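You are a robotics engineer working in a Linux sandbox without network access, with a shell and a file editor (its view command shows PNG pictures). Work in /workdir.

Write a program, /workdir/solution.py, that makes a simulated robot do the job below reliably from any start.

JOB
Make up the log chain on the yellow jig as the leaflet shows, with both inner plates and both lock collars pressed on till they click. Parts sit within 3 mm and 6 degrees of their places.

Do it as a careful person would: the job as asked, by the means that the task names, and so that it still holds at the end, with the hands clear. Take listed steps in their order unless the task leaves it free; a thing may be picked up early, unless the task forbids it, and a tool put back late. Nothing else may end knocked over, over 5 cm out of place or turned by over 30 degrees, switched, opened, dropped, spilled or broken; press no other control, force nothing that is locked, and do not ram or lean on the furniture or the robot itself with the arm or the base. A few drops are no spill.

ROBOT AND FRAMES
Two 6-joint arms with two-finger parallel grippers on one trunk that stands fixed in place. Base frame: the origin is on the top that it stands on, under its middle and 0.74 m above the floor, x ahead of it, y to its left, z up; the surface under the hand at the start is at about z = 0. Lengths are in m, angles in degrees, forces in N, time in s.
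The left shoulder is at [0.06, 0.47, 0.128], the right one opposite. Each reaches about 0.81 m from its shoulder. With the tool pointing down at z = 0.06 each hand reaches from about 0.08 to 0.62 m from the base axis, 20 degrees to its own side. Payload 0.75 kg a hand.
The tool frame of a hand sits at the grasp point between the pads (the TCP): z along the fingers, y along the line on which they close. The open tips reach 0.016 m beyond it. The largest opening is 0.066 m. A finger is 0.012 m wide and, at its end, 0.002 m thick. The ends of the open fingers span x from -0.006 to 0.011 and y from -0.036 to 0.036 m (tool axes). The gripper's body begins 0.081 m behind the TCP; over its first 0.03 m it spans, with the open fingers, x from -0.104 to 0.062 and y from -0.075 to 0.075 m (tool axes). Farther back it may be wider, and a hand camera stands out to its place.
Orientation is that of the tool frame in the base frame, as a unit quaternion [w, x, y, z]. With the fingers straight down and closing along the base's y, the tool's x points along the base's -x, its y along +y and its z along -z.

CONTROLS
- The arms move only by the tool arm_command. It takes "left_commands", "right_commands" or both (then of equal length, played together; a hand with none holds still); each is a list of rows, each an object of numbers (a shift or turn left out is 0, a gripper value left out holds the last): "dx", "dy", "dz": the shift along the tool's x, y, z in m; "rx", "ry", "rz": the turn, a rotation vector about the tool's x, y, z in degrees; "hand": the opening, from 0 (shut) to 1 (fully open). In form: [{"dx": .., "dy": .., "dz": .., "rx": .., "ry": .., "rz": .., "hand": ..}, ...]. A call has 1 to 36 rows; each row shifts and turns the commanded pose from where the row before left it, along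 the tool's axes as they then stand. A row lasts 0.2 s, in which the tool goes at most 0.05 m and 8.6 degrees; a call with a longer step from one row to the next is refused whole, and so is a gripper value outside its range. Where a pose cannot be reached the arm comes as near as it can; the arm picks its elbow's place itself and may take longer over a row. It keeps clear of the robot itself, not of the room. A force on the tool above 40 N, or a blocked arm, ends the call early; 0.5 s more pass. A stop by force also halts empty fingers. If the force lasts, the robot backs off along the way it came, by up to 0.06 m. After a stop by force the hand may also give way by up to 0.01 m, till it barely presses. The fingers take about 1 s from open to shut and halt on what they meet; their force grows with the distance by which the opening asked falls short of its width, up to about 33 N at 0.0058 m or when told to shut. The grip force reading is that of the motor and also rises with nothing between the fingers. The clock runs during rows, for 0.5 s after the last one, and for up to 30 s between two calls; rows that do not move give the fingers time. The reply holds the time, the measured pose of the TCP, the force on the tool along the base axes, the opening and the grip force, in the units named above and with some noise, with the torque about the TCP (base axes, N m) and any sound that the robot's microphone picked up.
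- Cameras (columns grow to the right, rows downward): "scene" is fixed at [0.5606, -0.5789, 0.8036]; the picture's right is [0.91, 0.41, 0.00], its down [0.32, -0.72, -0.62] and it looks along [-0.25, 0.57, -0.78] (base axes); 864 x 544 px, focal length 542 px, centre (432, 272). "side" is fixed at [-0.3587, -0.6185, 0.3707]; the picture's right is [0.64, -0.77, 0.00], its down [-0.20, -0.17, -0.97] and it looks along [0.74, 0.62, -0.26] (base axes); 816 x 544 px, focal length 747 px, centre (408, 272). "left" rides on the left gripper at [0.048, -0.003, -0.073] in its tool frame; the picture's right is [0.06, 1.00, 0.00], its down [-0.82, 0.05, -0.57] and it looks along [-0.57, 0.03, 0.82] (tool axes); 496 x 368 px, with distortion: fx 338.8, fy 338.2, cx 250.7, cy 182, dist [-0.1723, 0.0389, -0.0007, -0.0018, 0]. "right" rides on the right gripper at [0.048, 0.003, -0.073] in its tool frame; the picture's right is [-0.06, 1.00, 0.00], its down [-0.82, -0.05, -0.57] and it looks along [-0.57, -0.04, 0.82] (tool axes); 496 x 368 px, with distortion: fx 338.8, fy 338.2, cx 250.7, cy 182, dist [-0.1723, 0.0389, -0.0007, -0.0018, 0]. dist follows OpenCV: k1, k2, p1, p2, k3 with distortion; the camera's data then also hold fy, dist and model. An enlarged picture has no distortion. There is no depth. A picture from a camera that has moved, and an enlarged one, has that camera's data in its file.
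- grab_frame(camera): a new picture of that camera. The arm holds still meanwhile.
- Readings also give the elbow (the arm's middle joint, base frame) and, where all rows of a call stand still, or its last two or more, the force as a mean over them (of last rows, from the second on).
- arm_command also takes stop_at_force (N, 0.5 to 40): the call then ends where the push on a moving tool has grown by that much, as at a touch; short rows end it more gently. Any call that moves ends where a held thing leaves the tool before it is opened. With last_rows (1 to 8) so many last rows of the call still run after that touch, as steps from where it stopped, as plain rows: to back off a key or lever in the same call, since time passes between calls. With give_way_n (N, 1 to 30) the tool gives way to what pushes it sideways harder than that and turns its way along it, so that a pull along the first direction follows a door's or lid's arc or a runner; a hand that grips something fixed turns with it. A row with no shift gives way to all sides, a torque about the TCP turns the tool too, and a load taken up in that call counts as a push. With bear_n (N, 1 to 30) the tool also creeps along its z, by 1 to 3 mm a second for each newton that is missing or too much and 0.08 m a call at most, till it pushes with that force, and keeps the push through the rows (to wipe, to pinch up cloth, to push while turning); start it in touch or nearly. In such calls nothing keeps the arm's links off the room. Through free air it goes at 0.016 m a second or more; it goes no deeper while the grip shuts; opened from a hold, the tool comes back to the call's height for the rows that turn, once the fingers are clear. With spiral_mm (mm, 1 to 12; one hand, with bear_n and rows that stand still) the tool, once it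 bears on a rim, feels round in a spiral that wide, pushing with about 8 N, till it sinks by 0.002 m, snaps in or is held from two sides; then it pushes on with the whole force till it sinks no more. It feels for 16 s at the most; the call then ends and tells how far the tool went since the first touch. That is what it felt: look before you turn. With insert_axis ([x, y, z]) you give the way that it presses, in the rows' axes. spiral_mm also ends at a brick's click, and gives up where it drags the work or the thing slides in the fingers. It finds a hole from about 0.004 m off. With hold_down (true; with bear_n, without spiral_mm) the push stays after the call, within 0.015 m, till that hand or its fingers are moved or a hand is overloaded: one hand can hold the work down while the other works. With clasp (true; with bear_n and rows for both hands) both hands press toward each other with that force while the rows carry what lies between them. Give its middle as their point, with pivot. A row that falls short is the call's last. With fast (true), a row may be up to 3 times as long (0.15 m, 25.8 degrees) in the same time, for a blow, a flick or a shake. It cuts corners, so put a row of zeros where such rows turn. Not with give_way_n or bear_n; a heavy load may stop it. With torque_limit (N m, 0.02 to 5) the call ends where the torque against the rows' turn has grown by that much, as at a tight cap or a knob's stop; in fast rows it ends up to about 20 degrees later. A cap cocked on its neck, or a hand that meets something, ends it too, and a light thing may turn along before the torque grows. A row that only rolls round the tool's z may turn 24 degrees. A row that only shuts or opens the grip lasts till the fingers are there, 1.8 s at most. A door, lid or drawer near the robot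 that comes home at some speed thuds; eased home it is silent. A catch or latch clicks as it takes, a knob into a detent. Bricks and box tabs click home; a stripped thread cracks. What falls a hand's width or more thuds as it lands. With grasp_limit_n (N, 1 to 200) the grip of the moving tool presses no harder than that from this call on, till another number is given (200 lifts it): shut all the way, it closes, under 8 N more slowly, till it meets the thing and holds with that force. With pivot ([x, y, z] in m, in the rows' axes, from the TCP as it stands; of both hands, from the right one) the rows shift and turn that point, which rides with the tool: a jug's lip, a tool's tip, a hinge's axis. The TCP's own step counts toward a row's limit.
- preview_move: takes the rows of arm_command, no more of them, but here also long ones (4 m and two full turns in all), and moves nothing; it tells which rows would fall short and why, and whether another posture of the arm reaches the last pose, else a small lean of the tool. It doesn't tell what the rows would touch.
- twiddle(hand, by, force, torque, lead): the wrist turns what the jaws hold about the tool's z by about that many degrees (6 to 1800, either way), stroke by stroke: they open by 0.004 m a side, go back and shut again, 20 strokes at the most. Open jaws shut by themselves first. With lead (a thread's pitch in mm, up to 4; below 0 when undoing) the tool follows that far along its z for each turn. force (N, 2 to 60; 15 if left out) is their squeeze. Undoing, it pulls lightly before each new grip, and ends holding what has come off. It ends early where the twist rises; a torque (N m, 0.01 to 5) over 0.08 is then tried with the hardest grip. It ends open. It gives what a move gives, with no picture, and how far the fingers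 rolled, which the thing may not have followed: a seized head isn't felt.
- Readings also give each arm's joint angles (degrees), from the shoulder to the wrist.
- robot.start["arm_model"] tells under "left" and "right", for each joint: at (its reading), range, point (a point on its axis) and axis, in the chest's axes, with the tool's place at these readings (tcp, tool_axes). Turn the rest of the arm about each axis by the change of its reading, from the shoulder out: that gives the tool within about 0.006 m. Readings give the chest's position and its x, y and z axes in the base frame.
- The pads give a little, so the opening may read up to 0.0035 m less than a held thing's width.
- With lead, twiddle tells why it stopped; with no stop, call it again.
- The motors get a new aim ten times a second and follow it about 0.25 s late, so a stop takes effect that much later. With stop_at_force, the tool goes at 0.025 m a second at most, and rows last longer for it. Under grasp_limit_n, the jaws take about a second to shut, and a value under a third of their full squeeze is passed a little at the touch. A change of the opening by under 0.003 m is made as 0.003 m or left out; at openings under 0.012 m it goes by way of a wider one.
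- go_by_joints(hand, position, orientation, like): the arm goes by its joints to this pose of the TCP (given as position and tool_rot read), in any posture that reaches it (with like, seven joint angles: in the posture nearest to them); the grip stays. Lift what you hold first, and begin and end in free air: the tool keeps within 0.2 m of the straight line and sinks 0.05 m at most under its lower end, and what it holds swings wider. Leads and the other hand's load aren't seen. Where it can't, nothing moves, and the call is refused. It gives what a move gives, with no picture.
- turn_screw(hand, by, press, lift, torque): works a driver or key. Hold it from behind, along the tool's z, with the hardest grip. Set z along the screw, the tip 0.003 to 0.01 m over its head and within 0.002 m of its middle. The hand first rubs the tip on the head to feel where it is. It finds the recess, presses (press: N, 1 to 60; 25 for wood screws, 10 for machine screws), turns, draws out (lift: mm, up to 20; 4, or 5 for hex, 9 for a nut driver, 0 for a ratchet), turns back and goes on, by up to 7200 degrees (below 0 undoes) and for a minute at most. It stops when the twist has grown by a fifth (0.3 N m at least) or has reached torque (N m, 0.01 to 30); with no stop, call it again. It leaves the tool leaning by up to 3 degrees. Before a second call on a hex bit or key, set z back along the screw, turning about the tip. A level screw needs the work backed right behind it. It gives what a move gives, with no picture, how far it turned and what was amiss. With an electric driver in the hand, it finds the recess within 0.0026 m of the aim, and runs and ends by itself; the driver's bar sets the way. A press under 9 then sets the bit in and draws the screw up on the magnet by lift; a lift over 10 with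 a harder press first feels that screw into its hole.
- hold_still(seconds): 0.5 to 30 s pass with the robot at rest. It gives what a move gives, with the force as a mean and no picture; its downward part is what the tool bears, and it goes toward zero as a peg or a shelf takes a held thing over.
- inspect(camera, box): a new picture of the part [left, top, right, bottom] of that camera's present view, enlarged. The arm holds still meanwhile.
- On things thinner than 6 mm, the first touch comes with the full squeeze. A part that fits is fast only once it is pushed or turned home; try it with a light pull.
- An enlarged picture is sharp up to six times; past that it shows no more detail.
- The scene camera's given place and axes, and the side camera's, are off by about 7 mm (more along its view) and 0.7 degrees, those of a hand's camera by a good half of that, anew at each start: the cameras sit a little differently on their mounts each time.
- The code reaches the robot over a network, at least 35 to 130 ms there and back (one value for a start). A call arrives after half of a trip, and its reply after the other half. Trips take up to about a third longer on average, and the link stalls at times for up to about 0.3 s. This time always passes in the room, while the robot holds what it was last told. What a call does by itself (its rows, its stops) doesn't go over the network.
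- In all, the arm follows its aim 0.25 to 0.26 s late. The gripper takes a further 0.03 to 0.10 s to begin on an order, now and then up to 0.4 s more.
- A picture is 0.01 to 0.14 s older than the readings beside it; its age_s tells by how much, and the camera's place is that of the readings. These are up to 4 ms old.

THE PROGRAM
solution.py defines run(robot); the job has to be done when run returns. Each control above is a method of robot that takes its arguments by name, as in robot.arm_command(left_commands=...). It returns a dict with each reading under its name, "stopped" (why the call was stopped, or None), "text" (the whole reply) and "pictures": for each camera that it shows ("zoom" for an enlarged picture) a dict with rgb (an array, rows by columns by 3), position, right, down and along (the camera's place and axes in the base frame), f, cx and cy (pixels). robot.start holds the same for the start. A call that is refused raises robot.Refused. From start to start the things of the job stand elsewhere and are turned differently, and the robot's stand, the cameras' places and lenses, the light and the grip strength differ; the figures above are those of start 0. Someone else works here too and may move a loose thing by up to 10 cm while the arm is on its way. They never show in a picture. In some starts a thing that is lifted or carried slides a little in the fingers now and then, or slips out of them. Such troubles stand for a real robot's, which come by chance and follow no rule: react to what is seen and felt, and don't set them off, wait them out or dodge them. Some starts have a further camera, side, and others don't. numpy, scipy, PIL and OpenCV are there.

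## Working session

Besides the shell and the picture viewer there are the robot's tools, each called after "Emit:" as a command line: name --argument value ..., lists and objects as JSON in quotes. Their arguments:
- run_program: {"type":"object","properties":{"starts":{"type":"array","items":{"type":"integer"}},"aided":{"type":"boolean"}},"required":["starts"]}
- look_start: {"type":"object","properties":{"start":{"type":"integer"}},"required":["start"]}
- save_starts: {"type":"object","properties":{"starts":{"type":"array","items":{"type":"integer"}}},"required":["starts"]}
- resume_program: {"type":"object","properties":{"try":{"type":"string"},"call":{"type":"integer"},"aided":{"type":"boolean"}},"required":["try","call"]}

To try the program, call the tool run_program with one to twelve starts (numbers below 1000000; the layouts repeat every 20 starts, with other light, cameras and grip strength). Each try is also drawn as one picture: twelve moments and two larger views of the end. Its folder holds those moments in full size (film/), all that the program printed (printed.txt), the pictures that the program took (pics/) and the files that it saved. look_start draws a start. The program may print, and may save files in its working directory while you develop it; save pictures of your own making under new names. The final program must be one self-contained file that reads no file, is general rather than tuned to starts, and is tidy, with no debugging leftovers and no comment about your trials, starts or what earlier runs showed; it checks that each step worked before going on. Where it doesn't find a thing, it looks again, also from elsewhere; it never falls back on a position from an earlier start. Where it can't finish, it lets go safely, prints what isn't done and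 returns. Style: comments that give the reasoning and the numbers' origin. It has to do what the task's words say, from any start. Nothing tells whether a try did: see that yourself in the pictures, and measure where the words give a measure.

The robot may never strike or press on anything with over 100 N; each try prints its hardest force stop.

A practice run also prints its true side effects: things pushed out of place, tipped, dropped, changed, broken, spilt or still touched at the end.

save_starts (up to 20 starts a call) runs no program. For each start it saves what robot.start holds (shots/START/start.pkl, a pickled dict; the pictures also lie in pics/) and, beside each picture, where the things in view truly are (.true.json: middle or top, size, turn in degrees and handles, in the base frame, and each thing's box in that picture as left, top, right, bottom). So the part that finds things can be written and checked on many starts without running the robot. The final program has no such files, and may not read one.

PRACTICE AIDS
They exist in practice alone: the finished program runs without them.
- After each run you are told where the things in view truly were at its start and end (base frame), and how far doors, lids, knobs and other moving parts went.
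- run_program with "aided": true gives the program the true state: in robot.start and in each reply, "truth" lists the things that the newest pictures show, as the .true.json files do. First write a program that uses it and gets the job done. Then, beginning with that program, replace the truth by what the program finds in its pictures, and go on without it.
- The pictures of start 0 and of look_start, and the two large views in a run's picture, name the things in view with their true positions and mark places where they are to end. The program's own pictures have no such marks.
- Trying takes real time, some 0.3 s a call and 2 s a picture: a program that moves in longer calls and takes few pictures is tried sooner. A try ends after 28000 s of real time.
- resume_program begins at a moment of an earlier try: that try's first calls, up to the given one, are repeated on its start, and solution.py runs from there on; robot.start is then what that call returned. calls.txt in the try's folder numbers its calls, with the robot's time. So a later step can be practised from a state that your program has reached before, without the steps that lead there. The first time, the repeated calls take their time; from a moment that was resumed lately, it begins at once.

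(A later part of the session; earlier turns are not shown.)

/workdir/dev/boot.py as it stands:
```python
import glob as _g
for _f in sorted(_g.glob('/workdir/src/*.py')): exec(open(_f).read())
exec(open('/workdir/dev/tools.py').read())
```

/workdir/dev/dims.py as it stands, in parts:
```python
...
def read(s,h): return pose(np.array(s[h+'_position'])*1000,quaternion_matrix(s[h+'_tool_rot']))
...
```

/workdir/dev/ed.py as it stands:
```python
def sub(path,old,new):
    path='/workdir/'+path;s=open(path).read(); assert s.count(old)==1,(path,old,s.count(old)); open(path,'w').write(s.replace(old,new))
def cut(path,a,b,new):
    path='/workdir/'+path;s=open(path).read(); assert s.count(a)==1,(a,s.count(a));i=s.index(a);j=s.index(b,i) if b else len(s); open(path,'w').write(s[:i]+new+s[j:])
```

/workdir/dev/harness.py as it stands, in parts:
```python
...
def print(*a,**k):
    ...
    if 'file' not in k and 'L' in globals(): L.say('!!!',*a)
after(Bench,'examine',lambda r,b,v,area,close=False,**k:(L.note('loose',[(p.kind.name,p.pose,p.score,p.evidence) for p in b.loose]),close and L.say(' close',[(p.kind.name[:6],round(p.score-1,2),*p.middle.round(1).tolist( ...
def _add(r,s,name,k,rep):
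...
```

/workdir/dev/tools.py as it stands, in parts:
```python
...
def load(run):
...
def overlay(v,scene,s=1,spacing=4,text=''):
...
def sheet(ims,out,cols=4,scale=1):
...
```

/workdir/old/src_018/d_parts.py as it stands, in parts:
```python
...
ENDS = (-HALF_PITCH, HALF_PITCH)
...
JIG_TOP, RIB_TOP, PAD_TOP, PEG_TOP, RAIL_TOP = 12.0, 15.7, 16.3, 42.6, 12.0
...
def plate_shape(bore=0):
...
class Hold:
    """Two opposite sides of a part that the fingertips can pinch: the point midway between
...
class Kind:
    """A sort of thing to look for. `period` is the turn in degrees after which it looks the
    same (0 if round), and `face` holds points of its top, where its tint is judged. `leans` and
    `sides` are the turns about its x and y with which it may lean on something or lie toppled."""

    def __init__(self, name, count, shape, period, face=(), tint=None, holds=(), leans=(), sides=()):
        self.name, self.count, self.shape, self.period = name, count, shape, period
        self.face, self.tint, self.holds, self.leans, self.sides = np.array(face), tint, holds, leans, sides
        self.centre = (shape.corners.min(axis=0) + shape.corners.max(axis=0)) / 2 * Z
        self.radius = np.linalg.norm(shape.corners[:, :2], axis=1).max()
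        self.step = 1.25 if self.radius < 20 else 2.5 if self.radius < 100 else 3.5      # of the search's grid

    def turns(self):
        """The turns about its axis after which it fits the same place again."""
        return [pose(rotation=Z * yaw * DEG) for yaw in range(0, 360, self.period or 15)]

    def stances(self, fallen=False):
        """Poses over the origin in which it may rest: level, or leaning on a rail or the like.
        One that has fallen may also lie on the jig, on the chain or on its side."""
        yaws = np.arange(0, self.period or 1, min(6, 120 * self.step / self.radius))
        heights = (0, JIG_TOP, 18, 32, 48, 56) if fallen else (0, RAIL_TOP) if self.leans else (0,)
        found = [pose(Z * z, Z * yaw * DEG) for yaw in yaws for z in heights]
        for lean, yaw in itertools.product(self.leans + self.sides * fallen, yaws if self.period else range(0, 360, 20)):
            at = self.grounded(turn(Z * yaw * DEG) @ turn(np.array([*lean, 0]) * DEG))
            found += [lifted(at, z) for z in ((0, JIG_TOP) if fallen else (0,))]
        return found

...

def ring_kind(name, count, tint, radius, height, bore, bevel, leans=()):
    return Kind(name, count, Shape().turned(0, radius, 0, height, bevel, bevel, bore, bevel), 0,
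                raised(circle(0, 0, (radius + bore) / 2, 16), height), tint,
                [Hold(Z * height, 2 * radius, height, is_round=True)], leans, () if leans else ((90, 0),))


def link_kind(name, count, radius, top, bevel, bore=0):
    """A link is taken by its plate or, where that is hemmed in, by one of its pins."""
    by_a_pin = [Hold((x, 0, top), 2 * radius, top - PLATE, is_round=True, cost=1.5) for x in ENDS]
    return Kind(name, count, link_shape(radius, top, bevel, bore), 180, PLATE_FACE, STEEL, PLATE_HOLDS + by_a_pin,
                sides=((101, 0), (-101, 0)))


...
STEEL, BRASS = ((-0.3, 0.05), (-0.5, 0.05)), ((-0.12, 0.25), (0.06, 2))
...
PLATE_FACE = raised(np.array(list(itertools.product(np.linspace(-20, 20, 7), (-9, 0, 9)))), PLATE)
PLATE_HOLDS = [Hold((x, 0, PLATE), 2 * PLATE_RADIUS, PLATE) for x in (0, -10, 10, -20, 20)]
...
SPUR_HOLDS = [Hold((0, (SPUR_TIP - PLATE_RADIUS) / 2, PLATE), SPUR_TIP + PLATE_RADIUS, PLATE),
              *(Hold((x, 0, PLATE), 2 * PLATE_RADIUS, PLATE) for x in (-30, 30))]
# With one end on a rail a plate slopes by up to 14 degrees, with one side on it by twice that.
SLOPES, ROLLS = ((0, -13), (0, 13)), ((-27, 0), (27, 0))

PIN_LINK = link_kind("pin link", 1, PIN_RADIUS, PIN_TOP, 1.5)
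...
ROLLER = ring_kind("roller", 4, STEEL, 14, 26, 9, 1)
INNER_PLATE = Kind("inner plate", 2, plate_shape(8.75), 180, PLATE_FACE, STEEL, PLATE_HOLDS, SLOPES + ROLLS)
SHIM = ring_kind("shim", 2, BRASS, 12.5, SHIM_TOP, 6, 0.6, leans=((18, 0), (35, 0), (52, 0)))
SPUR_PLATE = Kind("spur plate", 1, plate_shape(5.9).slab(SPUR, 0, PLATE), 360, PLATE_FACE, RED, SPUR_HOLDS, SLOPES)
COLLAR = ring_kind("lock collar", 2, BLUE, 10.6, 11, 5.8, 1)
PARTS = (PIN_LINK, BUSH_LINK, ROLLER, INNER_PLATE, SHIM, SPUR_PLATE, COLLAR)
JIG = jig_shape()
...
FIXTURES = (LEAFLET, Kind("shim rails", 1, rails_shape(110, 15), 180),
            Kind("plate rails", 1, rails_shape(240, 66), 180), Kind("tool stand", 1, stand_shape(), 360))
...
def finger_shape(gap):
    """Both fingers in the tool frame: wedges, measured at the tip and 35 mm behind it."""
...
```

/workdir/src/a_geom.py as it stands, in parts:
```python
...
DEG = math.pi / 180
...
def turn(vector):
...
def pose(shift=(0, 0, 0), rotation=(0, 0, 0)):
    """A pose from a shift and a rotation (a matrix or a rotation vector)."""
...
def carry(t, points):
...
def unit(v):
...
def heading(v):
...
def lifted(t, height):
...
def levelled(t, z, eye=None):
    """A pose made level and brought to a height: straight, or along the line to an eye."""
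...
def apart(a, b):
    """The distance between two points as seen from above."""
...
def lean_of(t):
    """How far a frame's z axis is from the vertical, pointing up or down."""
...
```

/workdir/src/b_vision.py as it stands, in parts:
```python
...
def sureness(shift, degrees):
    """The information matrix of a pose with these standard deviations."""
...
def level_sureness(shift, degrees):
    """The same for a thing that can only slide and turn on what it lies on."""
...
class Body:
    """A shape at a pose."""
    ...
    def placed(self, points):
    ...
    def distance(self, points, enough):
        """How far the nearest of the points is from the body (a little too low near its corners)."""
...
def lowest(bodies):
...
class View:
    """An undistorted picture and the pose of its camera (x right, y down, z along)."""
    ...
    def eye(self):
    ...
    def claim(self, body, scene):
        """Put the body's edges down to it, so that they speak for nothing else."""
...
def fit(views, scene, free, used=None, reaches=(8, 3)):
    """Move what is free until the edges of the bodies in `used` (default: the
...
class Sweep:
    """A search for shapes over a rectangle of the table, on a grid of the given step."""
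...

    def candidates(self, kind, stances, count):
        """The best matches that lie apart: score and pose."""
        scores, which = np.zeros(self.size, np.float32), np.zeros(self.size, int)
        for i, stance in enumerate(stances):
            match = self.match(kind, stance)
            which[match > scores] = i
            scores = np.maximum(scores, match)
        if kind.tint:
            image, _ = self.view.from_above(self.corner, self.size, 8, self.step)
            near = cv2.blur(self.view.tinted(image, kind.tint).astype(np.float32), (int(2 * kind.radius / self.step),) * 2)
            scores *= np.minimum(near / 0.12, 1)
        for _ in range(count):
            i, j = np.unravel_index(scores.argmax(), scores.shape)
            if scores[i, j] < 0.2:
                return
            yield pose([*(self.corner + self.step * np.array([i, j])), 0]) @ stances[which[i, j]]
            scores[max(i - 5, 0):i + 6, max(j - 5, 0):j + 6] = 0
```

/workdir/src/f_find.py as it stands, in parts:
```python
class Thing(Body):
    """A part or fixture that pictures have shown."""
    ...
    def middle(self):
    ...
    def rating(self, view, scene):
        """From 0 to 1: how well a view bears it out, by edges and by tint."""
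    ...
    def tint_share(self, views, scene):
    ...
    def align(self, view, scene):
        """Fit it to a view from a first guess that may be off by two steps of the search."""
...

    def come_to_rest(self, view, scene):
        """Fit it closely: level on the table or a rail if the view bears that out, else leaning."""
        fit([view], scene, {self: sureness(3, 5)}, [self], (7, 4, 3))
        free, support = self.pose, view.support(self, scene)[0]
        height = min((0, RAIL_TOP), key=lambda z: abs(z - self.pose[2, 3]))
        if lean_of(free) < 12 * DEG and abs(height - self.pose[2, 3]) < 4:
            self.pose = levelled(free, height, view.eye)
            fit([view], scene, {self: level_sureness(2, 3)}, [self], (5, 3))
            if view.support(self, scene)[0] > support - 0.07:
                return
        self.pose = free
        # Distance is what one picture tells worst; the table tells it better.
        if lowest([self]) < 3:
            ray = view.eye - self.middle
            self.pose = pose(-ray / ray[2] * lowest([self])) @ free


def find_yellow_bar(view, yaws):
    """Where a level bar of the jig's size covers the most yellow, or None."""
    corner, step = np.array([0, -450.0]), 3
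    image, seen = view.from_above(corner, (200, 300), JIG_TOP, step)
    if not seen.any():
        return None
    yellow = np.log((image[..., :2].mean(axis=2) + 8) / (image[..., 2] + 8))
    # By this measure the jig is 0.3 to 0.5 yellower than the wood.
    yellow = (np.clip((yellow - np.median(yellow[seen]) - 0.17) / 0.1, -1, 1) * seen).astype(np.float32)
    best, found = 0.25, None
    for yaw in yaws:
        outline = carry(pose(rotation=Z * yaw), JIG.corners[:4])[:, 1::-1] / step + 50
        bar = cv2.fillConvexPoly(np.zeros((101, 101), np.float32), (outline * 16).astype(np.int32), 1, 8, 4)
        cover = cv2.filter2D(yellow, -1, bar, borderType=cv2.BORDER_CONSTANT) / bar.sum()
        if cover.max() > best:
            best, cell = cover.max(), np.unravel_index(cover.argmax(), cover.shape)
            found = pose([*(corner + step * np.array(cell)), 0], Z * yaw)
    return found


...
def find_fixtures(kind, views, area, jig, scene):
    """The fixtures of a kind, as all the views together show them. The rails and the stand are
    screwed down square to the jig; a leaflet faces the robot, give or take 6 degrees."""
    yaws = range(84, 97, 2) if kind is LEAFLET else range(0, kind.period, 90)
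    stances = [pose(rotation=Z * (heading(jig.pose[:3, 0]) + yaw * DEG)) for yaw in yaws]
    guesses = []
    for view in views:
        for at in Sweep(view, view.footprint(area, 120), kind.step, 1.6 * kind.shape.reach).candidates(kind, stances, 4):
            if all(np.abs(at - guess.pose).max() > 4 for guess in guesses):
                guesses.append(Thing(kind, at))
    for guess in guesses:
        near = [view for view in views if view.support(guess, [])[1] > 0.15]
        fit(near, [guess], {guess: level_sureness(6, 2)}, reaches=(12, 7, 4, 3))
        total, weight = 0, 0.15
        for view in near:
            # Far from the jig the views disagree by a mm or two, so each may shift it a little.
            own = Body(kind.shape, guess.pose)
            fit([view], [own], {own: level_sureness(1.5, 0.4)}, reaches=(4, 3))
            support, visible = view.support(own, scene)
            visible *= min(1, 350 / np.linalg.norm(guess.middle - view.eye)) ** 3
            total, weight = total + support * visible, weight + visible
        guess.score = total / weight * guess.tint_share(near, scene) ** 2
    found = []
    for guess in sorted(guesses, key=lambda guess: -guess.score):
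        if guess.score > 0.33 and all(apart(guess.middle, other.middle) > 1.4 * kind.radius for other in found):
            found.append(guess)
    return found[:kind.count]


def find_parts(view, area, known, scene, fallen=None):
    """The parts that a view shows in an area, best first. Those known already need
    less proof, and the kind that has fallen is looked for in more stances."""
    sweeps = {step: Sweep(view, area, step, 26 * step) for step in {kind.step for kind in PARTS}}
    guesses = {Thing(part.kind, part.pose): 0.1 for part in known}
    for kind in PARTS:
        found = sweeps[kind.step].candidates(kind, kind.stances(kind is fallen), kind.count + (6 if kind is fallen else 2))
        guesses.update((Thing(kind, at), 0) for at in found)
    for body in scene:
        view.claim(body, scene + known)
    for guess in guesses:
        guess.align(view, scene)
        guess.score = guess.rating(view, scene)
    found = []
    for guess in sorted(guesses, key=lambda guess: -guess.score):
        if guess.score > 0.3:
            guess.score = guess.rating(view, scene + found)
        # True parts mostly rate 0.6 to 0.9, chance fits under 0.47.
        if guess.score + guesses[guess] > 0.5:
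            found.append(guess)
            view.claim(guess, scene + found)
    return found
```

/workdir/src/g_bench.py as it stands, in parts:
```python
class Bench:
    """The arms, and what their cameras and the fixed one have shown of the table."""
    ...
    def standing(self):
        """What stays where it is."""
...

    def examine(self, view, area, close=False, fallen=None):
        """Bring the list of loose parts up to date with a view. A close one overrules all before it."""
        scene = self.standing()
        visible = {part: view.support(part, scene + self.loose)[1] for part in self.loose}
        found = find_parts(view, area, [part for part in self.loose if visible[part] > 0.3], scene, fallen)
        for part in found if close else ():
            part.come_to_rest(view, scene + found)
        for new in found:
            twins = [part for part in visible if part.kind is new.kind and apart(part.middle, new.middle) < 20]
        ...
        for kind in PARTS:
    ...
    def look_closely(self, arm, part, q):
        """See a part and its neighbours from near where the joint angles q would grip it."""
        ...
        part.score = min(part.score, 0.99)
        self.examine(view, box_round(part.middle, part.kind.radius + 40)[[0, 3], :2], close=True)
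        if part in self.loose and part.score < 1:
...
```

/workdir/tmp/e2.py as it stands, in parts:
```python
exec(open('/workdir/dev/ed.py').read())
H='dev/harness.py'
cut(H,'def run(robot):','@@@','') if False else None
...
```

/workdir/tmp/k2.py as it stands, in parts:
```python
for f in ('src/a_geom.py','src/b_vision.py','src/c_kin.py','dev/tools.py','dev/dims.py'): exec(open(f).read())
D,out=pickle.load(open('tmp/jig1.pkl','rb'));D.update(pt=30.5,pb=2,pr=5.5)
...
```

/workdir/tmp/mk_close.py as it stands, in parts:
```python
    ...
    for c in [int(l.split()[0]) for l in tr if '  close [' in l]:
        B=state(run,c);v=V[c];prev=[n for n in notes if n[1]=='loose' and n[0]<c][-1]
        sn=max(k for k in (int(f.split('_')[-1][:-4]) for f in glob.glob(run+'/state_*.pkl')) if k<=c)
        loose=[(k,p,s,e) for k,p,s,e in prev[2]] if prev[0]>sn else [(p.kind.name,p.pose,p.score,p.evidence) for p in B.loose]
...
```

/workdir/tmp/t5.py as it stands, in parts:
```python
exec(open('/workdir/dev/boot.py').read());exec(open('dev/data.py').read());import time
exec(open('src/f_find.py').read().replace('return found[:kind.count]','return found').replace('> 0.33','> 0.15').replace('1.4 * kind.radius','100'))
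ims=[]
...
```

```bash
cd /workdir && cat > tmp/e1.py <<'E'
exec(open('/workdir/dev/ed.py').read())
# ---- kinds
sub('src/d_parts.py','''`leans` and
    `sides` are the turns about its x and y with which it may lean on something or lie toppled."""

    def __init__(self, name, count, shape, period, face=(), tint=None, holds=(), leans=(), sides=()):
        self.name, self.count, self.shape, self.period = name, count, shape, period
        self.face, self.tint, self.holds, self.leans, self.sides = np.array(face), tint, holds, leans, sides''',
'''`leans` are turns
    about its x and y with which it often leans on something, `falls` further ones after a fall."""

    def __init__(self, name, count, shape, period, face=(), tint=None, holds=(), leans=(), falls=()):
        self.name, self.count, self.shape, self.period = name, count, shape, period
        self.face, self.tint, self.holds, self.leans, self.falls = np.array(face), tint, holds, leans, falls''')
cut('src/d_parts.py','    def stances(self, fallen=False):','def ring_kind','''    def stances(self, fallen=False, yaws=None):
        """Poses over the origin in which it may rest: level, or leaning on a rail or the like.
        One that has fallen may also lie on the jig, on the chain or on its side."""
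        yaws = yaws or np.arange(0, self.period or 1, min(6, 120 * self.step / self.radius))
        heights = RESTS if fallen else RESTS[:2] if self.leans else RESTS[:1]
        found = [pose(Z * z, Z * yaw * DEG) for yaw in yaws for z in heights]
        for lean, yaw in itertools.product(self.leans + self.falls * fallen, yaws if self.period else range(0, 360, 20)):
            at = self.grounded(turn(Z * yaw * DEG) @ turn(np.array([*lean, 0]) * DEG))
            found += [lifted(at, z) for z in RESTS[:1 + fallen]]
        return found

    def grounded(self, rotation):
        """The pose over the origin in which it touches the table when turned so."""
        at = pose(-rotation @ self.centre, rotation)
        return lifted(at, -lowest([Body(self.shape, at)]))


def rolls(*degrees):
    return tuple((side * angle, 0) for angle in degrees for side in (-1, 1))


def slopes(*degrees):
    return tuple(lean[::-1] for lean in rolls(*degrees))


''')
sub('src/d_parts.py','''def ring_kind(name, count, tint, radius, height, bore, bevel, leans=()):''','''def ring_kind(name, count, tint, radius, height, bore, bevel, leans=(), falls=(25, 90)):''')
sub('src/d_parts.py','''[Hold(Z * height, 2 * radius, height, is_round=True)], leans, () if leans else ((90, 0),))''','''[Hold(Z * height, 2 * radius, height, is_round=True)], rolls(*leans)[::2], rolls(*falls)[::2])''')
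sub('src/d_parts.py','''is_round=True, cost=1.5) for x in ENDS]''','''is_round=True) for x in ENDS]''')
sub('src/d_parts.py','''"""A link is taken by its plate or, where that is hemmed in, by one of its pins."""''','''"""A link is taken by one of its pins or by its plate."""''')
sub('src/d_parts.py','''PLATE_HOLDS + by_a_pin,
                sides=((101, 0), (-101, 0)))''','''by_a_pin + PLATE_HOLDS,
                falls=slopes(10, 20) + rolls(12, 27, 101))''')
sub('src/d_parts.py','''# With one end on a rail a plate slopes by up to 14 degrees, with one side on it by twice that.
SLOPES, ROLLS = ((0, -13), (0, 13)), ((-27, 0), (27, 0))
''','''# What a part may come to lie on: the table, the jig or a rail, a link's plate, the rollers, the bushes.
RESTS = (0, JIG_TOP, 18, 46, 53)
''')
sub('src/d_parts.py','''INNER_PLATE = Kind("inner plate", 2, plate_shape(8.75), 180, PLATE_FACE, STEEL, PLATE_HOLDS, SLOPES + ROLLS)''',
'''# With one end on a rail a plate slopes by up to 14 degrees, with one side on it by twice that.
INNER_PLATE = Kind("inner plate", 2, plate_shape(8.75), 180, PLATE_FACE, STEEL, PLATE_HOLDS,
                   slopes(13) + rolls(27), slopes(26) + rolls(14, 42, 58))''')
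sub('src/d_parts.py','''leans=((18, 0), (35, 0), (52, 0)))''','''leans=(18, 35, 52), falls=(68,))''')
sub('src/d_parts.py','''RED, SPUR_HOLDS, SLOPES)''','''RED, SPUR_HOLDS,
                  slopes(13), slopes(26) + rolls(14, 27, 42, 58))''')
# ---- resting
cut('src/f_find.py','    def come_to_rest(self','def find_yellow_bar','''    def neighbours(self, scene):
        """The bodies that it touches, as far as pictures can tell."""
        points = self.placed(self.shape.cloud)
        return [other for other in scene if other is not self and other.distance(points, 3.5) < 3.5]

    def slide(self, eye, z):
        """Move it along the line of sight till its lowest point is so high."""
        ray = eye - self.middle
        self.pose = pose(ray / ray[2] * (z - lowest([self]))) @ self.pose

    def refit(self, view, scene):
        """Fit it closely and return how credible the result is. Distance is what one picture
        tells worst, so it is set on the table or a rail if it comes to lie near that height."""
        fit([view], scene, {self: sureness(3, 5)}, [self], (16, 8, 4, 3))
        free, support = self.pose, view.support(self, scene)[0]
        height = min(RESTS[:2], key=lambda z: abs(z - self.pose[2, 3]))
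        if lean_of(free) < 12 * DEG and abs(height - self.pose[2, 3]) < 4:
            self.pose = levelled(free, height, view.eye)
            fit([view], scene, {self: level_sureness(2, 3)}, [self], (5, 3))
            if (level := view.support(self, scene)[0]) > support - 0.06:
                return level + 0.06 * (not height or bool(self.neighbours(scene)))
        self.pose = free
        if lowest([self]) < 4:
            self.slide(view.eye, 0)
        # What leans, or lies above the table, needs something to rest on; a round part on its side doesn't.
        return support - 0.12 * (lean_of(free) < 75 * DEG and not self.neighbours(scene))

    def come_to_rest(self, view, scene):
        """Fit it closely. A flat part's tilt and height have false optima, so unless the first
        fit is good (true ones rate over 0.65) it is tried in all other stances too."""
        ray, yaw = unit(view.eye - self.middle), heading(self.pose[:3, 0]) / DEG
        best, found, starts = self.refit(view, scene), self.pose, []
        for stance in self.kind.stances(True, [yaw]) if best < 0.7 else ():
            height = carry(stance, self.kind.centre)[2]
            self.pose = pose(view.eye + ray / ray[2] * (height - view.eye[2]) - Z * height) @ stance
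            if lowest([self]) < 1 or self.neighbours(scene):
                fit([view], scene, {self: sureness(3, 5)}, [self], (24, 10))
                starts.append((view.support(self, scene)[0], self.pose))
        for _, self.pose in sorted(starts, key=lambda start: -start[0])[:6]:
            if (credit := self.refit(view, scene)) > best + 0.04:
                best, found = credit, self.pose
        self.pose = found


''')
cut('src/f_find.py','def find_parts(',None,'''def find_parts(view, area, known, scene, close=False, fallen=None):
    """The parts that a view shows in an area, best first. Those known already need
    less proof, and the kind that has fallen is looked for in more stances."""
    sweeps = {step: Sweep(view, area, step, 26 * step) for step in {kind.step for kind in PARTS}}
    guesses = {Thing(part.kind, part.pose): 0.1 for part in known}
    for kind in PARTS:
        count = kind.count + (6 if kind is fallen else 2)
        guesses.update((Thing(kind, at), 0) for at in sweeps[kind.step].candidates(kind, kind.stances(kind is fallen), count, scene[0]))
    view.claimed[:] = 0
    for body in scene:
        view.claim(body, scene + known)
    for guess in guesses:
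        guess.align(view, scene)
        guess.score = guess.rating(view, scene)
    found = []
    for guess in sorted(guesses, key=lambda guess: -guess.score):
        if guess.score > 0.25:
            guess.score = guess.rating(view, scene + found)
        if close and guess.score + guesses[guess] > 0.4:
            guess.come_to_rest(view, scene + found + [part for part in known if apart(part.middle, guess.middle) > 20])
            guess.score = guess.rating(view, scene + found)
        # True parts mostly rate 0.6 to 0.9, chance fits under 0.47.
        if guess.score + guesses[guess] > 0.5:
            found.append(guess)
            view.claim(guess, scene + found)
    return found

''')
sub('src/f_find.py','''.candidates(kind, stances, 4):''','''.candidates(kind, stances, 4, jig):''')
cut('src/b_vision.py','    def candidates(self, kind, stances, count):','        if kind.tint:','''    def candidates(self, kind, stances, count, jig):
        """The best matches that lie apart: score and pose. Only over the jig can a thing lie higher than on it."""
        scores, which = np.zeros(self.size, np.float32), np.zeros(self.size, int)
        cells = self.corner + self.step * np.stack(np.indices(self.size), axis=-1)
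        over_jig = np.all(np.abs((cells - jig.pose[:2, 3]) @ jig.pose[:2, :2]) < jig.shape.corners[:, :2].max(axis=0) + 10, axis=-1)
        for i, stance in enumerate(stances):
            match = self.match(kind, stance) * (over_jig | (lowest([Body(kind.shape, stance)]) < 14))
            which[match > scores] = i
            scores = np.maximum(scores, match)
''')
sub('src/b_vision.py','''"""The best matches that lie apart: score and pose. Only''','''"""The poses of the best matches that lie apart. Only''')
sub('src/b_vision.py','''yield pose([*(self.corner + self.step * np.array([i, j])), 0])''','''yield pose([*cells[i, j], 0])''')
# ---- bench
cut('src/g_bench.py','    def examine(self','        for new in found:','''    def examine(self, view, area, target=None, fallen=None):
        """Bring the list of loose parts up to date with a view. A close one, of a target, overrules all before it."""
        scene, close = self.standing(), target is not None
        visible = {part: view.support(part, scene + self.loose)[1] for part in self.loose}
        known = [part for part in self.loose if visible[part] > 0.3]
        found = find_parts(view, area, known, scene, close, fallen)
        if close and not any(new.kind is target.kind and apart(new.middle, target.middle) < 20 for new in found):
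            found = find_parts(view, area, known, scene, close, target.kind)
''')
sub('src/g_bench.py','''[[0, 3], :2], close=True)''','''[[0, 3], :2], part)''')
sub('dev/harness.py','''lambda r,b,v,area,close=False,**k:''','''lambda r,b,v,area,close=None,**k:''')
E
python3 tmp/e1.py && cat > tmp/t_close.py <<'E'
import sys,time
exec(open('/workdir/dev/boot.py').read());exec(open('dev/data.py').read())
K={k.name:k for k in PARTS+FIXTURES}
def bench_of(c):
    B=Bench.__new__(Bench);B.arms=[];B.jig=Body(JIG,c['jig']);B.fixtures=[Thing(K[k],p) for k,p in c['fix']];B.chain=[Thing(K[k],p) for k,p in c['chain']];B.loose=[]
    for k,p,s,e in c['loose']: t=Thing(K[k],p);t.score,t.evidence=s,e;B.loose.append(t)
    v=View(dict(c['pic'],rgb=cv2.imdecode(c['pic']['rgb'],1)),c['pose'],c['table']);v.blinds=[Body(finger_shape(round(c['gap'],1)),c['tool'])]
    B.close_view=lambda *a:v
    return B,v
def one(c):
    B,v=bench_of(c);part=B.loose[c['target']];m0=part.middle.copy();l0=lean_of(part.pose)/DEG;t=time.process_time();before=list(B.loose)
    try: B.look_closely(None,part,None);ok=True
    except Setback: ok=False
    t=time.process_time()-t;s=''
    near=[p for p in B.loose if p.score>1 and (p is part or p not in before)]
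    tr=min([(apart(T[1],m0),T) for T in c['truth'] if T[0]==part.kind.name],key=lambda x:x[0],default=None)
    flag=not ok
    for p in near:
        T=min([T for T in c['truth'] if T[0]==p.kind.name],key=lambda T:apart(T[1],p.middle),default=None)
        mid=middle(p.kind,p.pose);l=lean_of(p.pose)/DEG
        if T is None: s+=f' [{p.kind.name} FALSE? {p.middle.round()} {p.score-1:.2f}]';flag=True;continue
        tl=min(T[2],180-T[2]);d=mid-T[1]
        flag|=abs(d[2])>2.5 or abs(l-tl)>5 or np.hypot(*d[:2])>6
        s+=f' [{"" if p is part else "NEW "+p.kind.name} {p.score-1:.2f} d{d.round(1)} lean {l:.0f}/{tl:.0f}]'
    return flag,f"{c['run']}:{c['call']} {part.kind.name} was {m0.round()} l{l0:.0f} "+('' if ok else f'REJECT true {tr and (round(tr[0]),tr[1][1].round(),tr[1][2])}')+s+f' {t:.1f}s',t
if __name__=='__main__':
    C=pickle.load(open(sys.argv[1],'rb'))
    if len(sys.argv)>2: C=[c for c in C if any(f"{c['run']}:{c['call']}".startswith(a) for a in sys.argv[2:])]
    import multiprocessing as mp
    with mp.Pool(2) as P: R=P.map(one,C,4)
    for f,s,t in R:
        if f or len(sys.argv)>2: print(s)
    print(len(R),'cpu mean %.1f'%np.mean([r[2] for r in R]));open('tmp/close_all.txt','w').write('\n'.join(r[1] for r in R))
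E
OPENBLAS_NUM_THREADS=1 timeout 560 python3 tmp/t_close.py tmp/close1.pkl | cut -c1-200
```

```text
017_start1:422 inner plate was [ 446. -403.    2.] l0 REJECT true (418, array([353.,   4.,  49.]), 0) 2.6s
017_start2:380 shim was [114. -19.   1.] l0  [ 0.77 d[-0.2  0.8  3.7] lean 19/0] 1.2s
017_start6:284 roller was [  95. -120.   13.] l0  [ 0.48 d[-3.   1.5  1.8] lean 10/0] 1.5s
017_start6:360 inner plate was [ 214. -240.   12.] l13  [ 0.71 d[-2.1  0.1  2.5] lean 11/13] 1.2s
018_start10:377 shim was [384. -61.  11.] l19  [ 0.62 d[ 3.4 -0.  -6.2] lean 24/21] 1.4s
018_start11:407 lock collar was [ 393. -326.    6.] l0 REJECT true (0, array([ 393., -326.,    6.]), 0) 0.8s
018_start11:411 shim was [ 405. -477.   59.] l0  [ 0.67 d[  42.9 -534.    18.9] lean 2/0] 1.3s
018_start11:419 lock collar was [ 393. -326.    6.] l0 REJECT true (0, array([ 393., -326.,    6.]), 0) 0.7s
018_start11:423 lock collar was [ 393. -326.    6.] l0 REJECT true (0, array([ 393., -326.,    6.]), 0) 0.7s
018_start11:433 lock collar was [ 393. -326.    6.] l0 REJECT true (0, array([ 393., -326.,    6.]), 0) 0.7s
018_start11:443 lock collar was [ 393. -326.    6.] l0 REJECT true (0, array([ 393., -326.,    6.]), 0) 0.7s
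018_start11:453 lock collar was [ 393. -326.    6.] l0 REJECT true (0, array([ 393., -326.,    6.]), 0) 0.7s
018_start11:463 lock collar was [ 393. -326.    6.] l0 REJECT true (0, array([ 393., -326.,    6.]), 0) 0.7s
018_start11:473 lock collar was [ 393. -326.    6.] l0 REJECT true (0, array([ 393., -326.,    6.]), 0) 0.7s
018_start11:483 lock collar was [ 393. -326.    6.] l0 REJECT true (0, array([ 393., -326.,    6.]), 0) 0.7s
018_start11:493 lock collar was [ 393. -326.    6.] l0 REJECT true (0, array([ 393., -326.,    6.]), 0) 0.7s
018_start11:503 shim was [ 563. -481.   17.] l14 REJECT true (575, array([357.,  56.,  52.]), 0) 1.3s
018_start14:313 lock collar was [ 308. -251.    1.] l0 REJECT true (6, array([ 303., -256.,    6.]), 0) 0.8s
018_start19:421 shim was [ 446. -184.    1.] l0 REJECT true (1, array([ 448., -184.,    1.]), 0) 0.8s
018_start19:450 spur plate was [ 445. -271.   14.] l0 REJECT true (14, array([ 459., -272.,   14.]), 0) 1.8s
018_start19:475 spur plate was [ 445. -271.   14.] l0 REJECT true (14, array([ 459., -272.,   14.]), 0) 1.9s
018_start19:498 inner plate was [ 242. -263.   11.] l32 REJECT true (2, array([ 243., -265.,   16.]), 90) 1.5s
018_start19:528 inner plate was [ 241. -264.   14.] l32 REJECT true (1, array([ 243., -265.,   16.]), 90) 1.5s
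018_start19:601 inner plate was [ 242. -263.   11.] l30 REJECT true (1, array([ 243., -265.,   16.]), 90) 1.5s
018_start19:621 inner plate was [ 242. -263.   14.] l30 REJECT true (2, array([ 243., -265.,   16.]), 90) 1.5s
018_start19:628 inner plate was [ 378. -445.   50.] l0 REJECT true (225, array([ 243., -265.,   16.]), 90) 2.4s
018_start3:495 lock collar was [424. -22.   6.] l0 REJECT true (1, array([423., -21.,   6.]), 0) 0.8s
018_start3:505 lock collar was [424. -22.   6.] l0 REJECT true (1, array([423., -21.,   6.]), 0) 0.8s
018_start3:515 lock collar was [424. -22.   6.] l0 REJECT true (1, array([423., -21.,   6.]), 0) 0.8s
018_start3:525 lock collar was [424. -22.   6.] l0 REJECT true (1, array([423., -21.,   6.]), 0) 0.8s
018_start3:535 lock collar was [424. -22.   6.] l0 REJECT true (1, array([423., -21.,   6.]), 0) 0.8s
018_start3:545 inner plate was [341. 149.  36.] l1 REJECT true (22, array([325., 133.,  53.]), 0) 1.9s
018_start4:295 roller was [  59. -102.   13.] l0  [ 0.52 d[-1.6 -0.2  2. ] lean 11/0] 1.0s
018_start5:465 inner plate was [343.  23.  34.] l1 REJECT true (14, array([347.,   9.,  51.]), 4) 4.5s
018_start7:128 inner plate was [207. 332.   2.] l0  [ 0.56 d[-31.7 530.8 -12. ] lean 0/0] 0.9s
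018_start7:213 roller was [164.  43.  11.] l0  [ 0.40 d[ 2.1 -1.2  2. ] lean 11/0] 3.0s
018_start7:260 roller was [  91. -154.   13.] l0  [ 0.57 d[-1.  -0.9  0.9] lean 6/0] 1.5s
018_start7:283 shim was [193. 131.   1.] l0 REJECT true (1, array([192., 131.,   1.]), 0) 0.8s
018_start8:249 roller was [435. -26.  13.] l0  [ 0.61 d[ 0.  -1.5  1.1] lean 7/0] 1.2s
018_start8:318 inner plate was [ 355. -211.   14.] l0  [ 0.67 d[-0.5 -1.3  2.6] lean 1/0] 1.4s
293 cpu mean 1.0
```

```bash
cd /workdir && sed -i 's/B=state(run,c);/B=state(run,c-1);/; s/if k<=c)$/if k<c)/' tmp/mk_close.py && OPENBLAS_NUM_THREADS=1 python3 tmp/mk_close.py tmp/close1.pkl runs/017_* runs/018_* 2>&1 | tail -1; cat > tmp/e2.py <<'E'
exec(open('/workdir/dev/ed.py').read())
cut('src/f_find.py','        free, support = self.pose, view.support(self, scene)[0]','    def come_to_rest','''        free, credit = self.pose, view.support(self, scene)[0]
        # What leans, or lies above the table, needs something to rest on, unless it is on its side.
        credit -= 0.15 * (lean_of(free) < 75 * DEG and not self.neighbours(scene))
        height = min(RESTS[:2], key=lambda z: abs(z - free[2, 3]))
        if lean_of(free) < 15 * DEG and abs(height - free[2, 3]) < 5:
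            self.pose = levelled(free, height, view.eye)
            fit([view], scene, {self: level_sureness(2, 3)}, [self], (5, 3))
            # With fewer freedoms the fit catches fewer edges by chance.
            level = view.support(self, scene)[0] + 0.06 - 0.15 * bool(height and not self.neighbours(scene))
            if level > credit:
                return level
        self.pose = free
        if lowest([self]) < 4:
            self.slide(view.eye, 0)
        return credit

''')
E
python3 tmp/e2.py; OPENBLAS_NUM_THREADS=1 timeout 500 python3 tmp/t_close.py tmp/close1.pkl | cut -c1-200
```

```text
runs/018_start8 293
017_start1:378 inner plate was [354. 137.  51.] l1 REJECT true (1, array([354., 136.,  50.]), 180) 3.4s
017_start1:422 inner plate was [ 446. -403.    2.] l0 REJECT true (418, array([353.,   4.,  49.]), 0) 3.4s
017_start2:380 shim was [114. -19.   1.] l0  [ 0.77 d[-0.2  0.8  3.7] lean 19/0] 1.3s
017_start2:429 spur plate was [ 457. -252.   16.] l1 REJECT true (32, array([ 442., -281.,   14.]), 0) 3.6s
017_start6:284 roller was [  95. -120.   13.] l0  [ 0.48 d[-3.   1.5  1.8] lean 10/0] 1.6s
017_start6:360 inner plate was [ 214. -240.   12.] l13  [ 0.71 d[-2.1  0.1  2.5] lean 11/13] 1.3s
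018_start10:377 shim was [384. -61.  11.] l19  [ 0.62 d[ 3.4 -0.  -6.2] lean 24/21] 1.6s
018_start11:407 shim was [ 440. -474.    5.] l16 REJECT true (537, array([357.,  56.,  52.]), 0) 1.9s
018_start11:411 shim was [ 405. -477.   59.] l0  [ 0.67 d[  42.9 -534.    18.9] lean 2/0] 1.5s
018_start11:419 shim was [ 427. -479.   20.] l39 REJECT true (540, array([357.,  56.,  52.]), 0) 2.8s
018_start11:423 shim was [ 402. -479.   57.] l0 REJECT true (537, array([357.,  56.,  52.]), 0) 2.0s
018_start11:433 shim was [ 563. -481.   17.] l14 REJECT true (575, array([357.,  56.,  52.]), 0) 1.5s
018_start11:443 shim was [ 563. -481.   17.] l14 REJECT true (575, array([357.,  56.,  52.]), 0) 1.5s
018_start11:453 shim was [ 563. -481.   17.] l14 REJECT true (575, array([357.,  56.,  52.]), 0) 1.4s
018_start11:463 shim was [ 578. -476.    5.] l13 REJECT true (577, array([357.,  56.,  52.]), 0) 1.4s
018_start11:473 shim was [ 563. -481.   17.] l14 REJECT true (575, array([357.,  56.,  52.]), 0) 1.4s
018_start11:483 shim was [ 563. -481.   17.] l14 REJECT true (575, array([357.,  56.,  52.]), 0) 1.4s
018_start11:493 shim was [ 563. -481.   17.] l14 REJECT true (575, array([357.,  56.,  52.]), 0) 1.4s
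018_start11:503 shim was [ 563. -481.   17.] l14 REJECT true (575, array([357.,  56.,  52.]), 0) 1.4s
018_start14:313 inner plate was [ 385. -372.   15.] l13 REJECT true (257, array([ 278., -138.,   14.]), 0) 2.6s
018_start19:421 inner plate was [ 251. -263.    5.] l4 REJECT true (9, array([ 243., -265.,   16.]), 90) 1.7s
018_start19:427 inner plate was [ 382. -447.   49.] l0 REJECT true (229, array([ 243., -265.,   16.]), 90) 2.9s
018_start19:450 inner plate was [ 390. -459.   51.] l0 REJECT true (244, array([ 243., -265.,   16.]), 90) 2.0s
018_start19:475 inner plate was [ 390. -459.   51.] l0 REJECT true (244, array([ 243., -265.,   16.]), 90) 2.1s
018_start19:498 inner plate was [ 242. -263.   11.] l32 REJECT true (2, array([ 243., -265.,   16.]), 90) 1.7s
018_start19:505 inner plate was [ 379. -445.   50.] l0 REJECT true (226, array([ 243., -265.,   16.]), 90) 2.9s
018_start19:528 inner plate was [ 241. -264.   14.] l32 REJECT true (1, array([ 243., -265.,   16.]), 90) 1.6s
018_start19:578 inner plate was [ 374. -445.   51.] l0 REJECT true (223, array([ 243., -265.,   16.]), 90) 3.2s
018_start19:601 inner plate was [ 242. -263.   11.] l30 REJECT true (1, array([ 243., -265.,   16.]), 90) 1.5s
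018_start19:621 inner plate was [ 242. -263.   14.] l30 REJECT true (2, array([ 243., -265.,   16.]), 90) 1.6s
018_start19:628 inner plate was [ 378. -445.   50.] l0 REJECT true (225, array([ 243., -265.,   16.]), 90) 2.6s
018_start3:485 inner plate was [326. 133.  50.] l0 REJECT true (1, array([325., 133.,  53.]), 0) 3.0s
018_start3:495 inner plate was [341. 149.  36.] l1 REJECT true (22, array([325., 133.,  53.]), 0) 1.9s
018_start3:505 inner plate was [341. 149.  36.] l1 REJECT true (22, array([325., 133.,  53.]), 0) 2.0s
018_start3:515 inner plate was [341. 149.  36.] l1 REJECT true (22, array([325., 133.,  53.]), 0) 2.0s
018_start3:525 inner plate was [341. 149.  36.] l1 REJECT true (22, array([325., 133.,  53.]), 0) 2.1s
018_start3:535 inner plate was [341. 149.  36.] l1 REJECT true (22, array([325., 133.,  53.]), 0) 1.9s
018_start3:545 inner plate was [341. 149.  36.] l1 REJECT true (22, array([325., 133.,  53.]), 0) 2.0s
018_start4:295 roller was [  59. -102.   13.] l0  [ 0.52 d[-1.6 -0.2  2. ] lean 11/0] 1.0s
018_start5:395 inner plate was [351.   9.  50.] l0 REJECT true (5, array([347.,   9.,  51.]), 4) 4.1s
018_start5:405 inner plate was [343.  23.  34.] l1 REJECT true (14, array([347.,   9.,  51.]), 4) 4.4s
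018_start5:415 inner plate was [343.  23.  34.] l1 REJECT true (14, array([347.,   9.,  51.]), 4) 4.4s
018_start5:425 inner plate was [343.  23.  34.] l1 REJECT true (14, array([347.,   9.,  51.]), 4) 4.4s
018_start5:435 inner plate was [343.  23.  34.] l1 REJECT true (14, array([347.,   9.,  51.]), 4) 4.5s
018_start5:445 inner plate was [343.  23.  34.] l1 REJECT true (14, array([347.,   9.,  51.]), 4) 4.5s
018_start5:455 inner plate was [343.  23.  34.] l1 REJECT true (14, array([347.,   9.,  51.]), 4) 4.3s
018_start5:465 inner plate was [343.  23.  34.] l1 REJECT true (14, array([347.,   9.,  51.]), 4) 4.4s
018_start7:128 bush link was [206. 331.  18.] l1 REJECT true (1, array([207., 332.,  17.]), 0) 2.6s
018_start7:213 roller was [164.  43.  11.] l0  [ 0.40 d[ 2.1 -1.2  2. ] lean 11/0] 3.0s
018_start7:236 roller was [  91. -150.    8.] l0 REJECT true (4, array([  92., -154.,   13.]), 0) 3.8s
018_start7:283 inner plate was [207. 332.   2.] l0 REJECT true (532, array([ 238., -198.,   14.]), 0) 1.4s
018_start8:249 roller was [435. -26.  13.] l0  [ 0.61 d[ 0.  -1.5  1.1] lean 7/0] 1.2s
018_start8:318 inner plate was [ 355. -211.   14.] l0  [ 0.67 d[-0.5 -1.3  2.6] lean 1/0] 1.3s
293 cpu mean 1.2
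```

```bash
cd /workdir && cat > tmp/d_close.py <<'E'
import sys
src=open('/workdir/tmp/t_close.py').read().split("if __name__")[0];exec(src)
C=pickle.load(open(sys.argv[1],'rb'));ims=[]
for a in sys.argv[2:]:
    c=[c for c in C if f"{c['run']}:{c['call']}"==a][0];B,v=bench_of(c);part=B.loose[c['target']];sc=B.standing()
    t=Thing(part.kind,part.pose);t.align(v,sc);s0=v.support(t,sc),t.tint_share([v],sc),t.rating(v,sc)
    t.come_to_rest(v,sc);s1=v.support(t,sc),t.tint_share([v],sc),t.rating(v,sc)
    ims.append(cv2.resize(overlay(v,[t]+[p for p in B.chain if apart(p.middle,t.middle)<60],1,5,a),(620,460),interpolation=cv2.INTER_AREA))
    for b in sc: v.claim(b,sc+B.loose)
    print(a,part.kind.name,'aligned',np.round(np.r_[s0[0],s0[1:]],2),'rested',np.round(np.r_[s1[0],s1[1:]],2),t.middle.round(1),round(lean_of(t.pose)/DEG),'claimed',round(t.rating(v,sc),2))
sheet(ims,'tmp/a.png',3)
E
OPENBLAS_NUM_THREADS=1 python3 tmp/d_close.py tmp/close1.pkl 018_start3:485 018_start5:395 017_start1:378 018_start7:128 018_start7:236 017_start2:380 017_start6:284 018_start4:295 018_start10:377; grep -E "^(128|236) " runs/018_start7/trace.txt | cut -c1-200
```

```text
018_start3:485 inner plate aligned [0.77 0.89 1.   0.77] rested [0.74 0.93 1.   0.74] [324.9 133.2  53.5] 0 claimed 0.33
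018_start5:395 inner plate aligned [0.3  0.89 1.   0.3 ] rested [0.68 0.91 1.   0.68] [347.3   8.8  50.8] 5 claimed 0.48
017_start1:378 inner plate aligned [0.77 0.92 1.   0.77] rested [0.76 0.92 1.   0.76] [353.8 137.5  53. ] 2 claimed 0.4
018_start7:128 bush link aligned [0.56 1.   1.   0.56] rested [0.57 1.   1.   0.57] [206.3 332.   17.5] 0 claimed 0.57
018_start7:236 roller aligned [0.21 1.   1.   0.21] rested [0.32 1.   1.   0.32] [  90.3 -158.    13.5] 0 claimed 0.32
017_start2:380 shim aligned [0.74 1.   1.   0.74] rested [0.72 1.   1.   0.72] [113.8 -16.7   1.3] 0 claimed 0.72
017_start6:284 roller aligned [0.55 1.   1.   0.55] rested [0.48 1.   1.   0.48] [  92.8 -119.2   14.8] 10 claimed 0.48
018_start4:295 roller aligned [0.53 1.   1.   0.53] rested [0.5 1.  1.  0.5] [  55.1 -100.4   15. ] 11 claimed 0.5
018_start10:377 shim aligned [0.66 1.   1.   0.66] rested [0.62 1.   1.   0.62] [385.5 -62.3   5.8] 24 claimed 0.62
128 263s  close [('inner ', -0.42, 206.6, 332.3, 2.0, 0)]
128 263s !!! bush link: it isn't where it was
128 263s === advance bush link 2
236 458s  close [('roller', 0.56, 98.6, -99.4, 13.5, 0)]
236 458s !!! roller: it isn't where it was
236 458s === advance roller 2
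```

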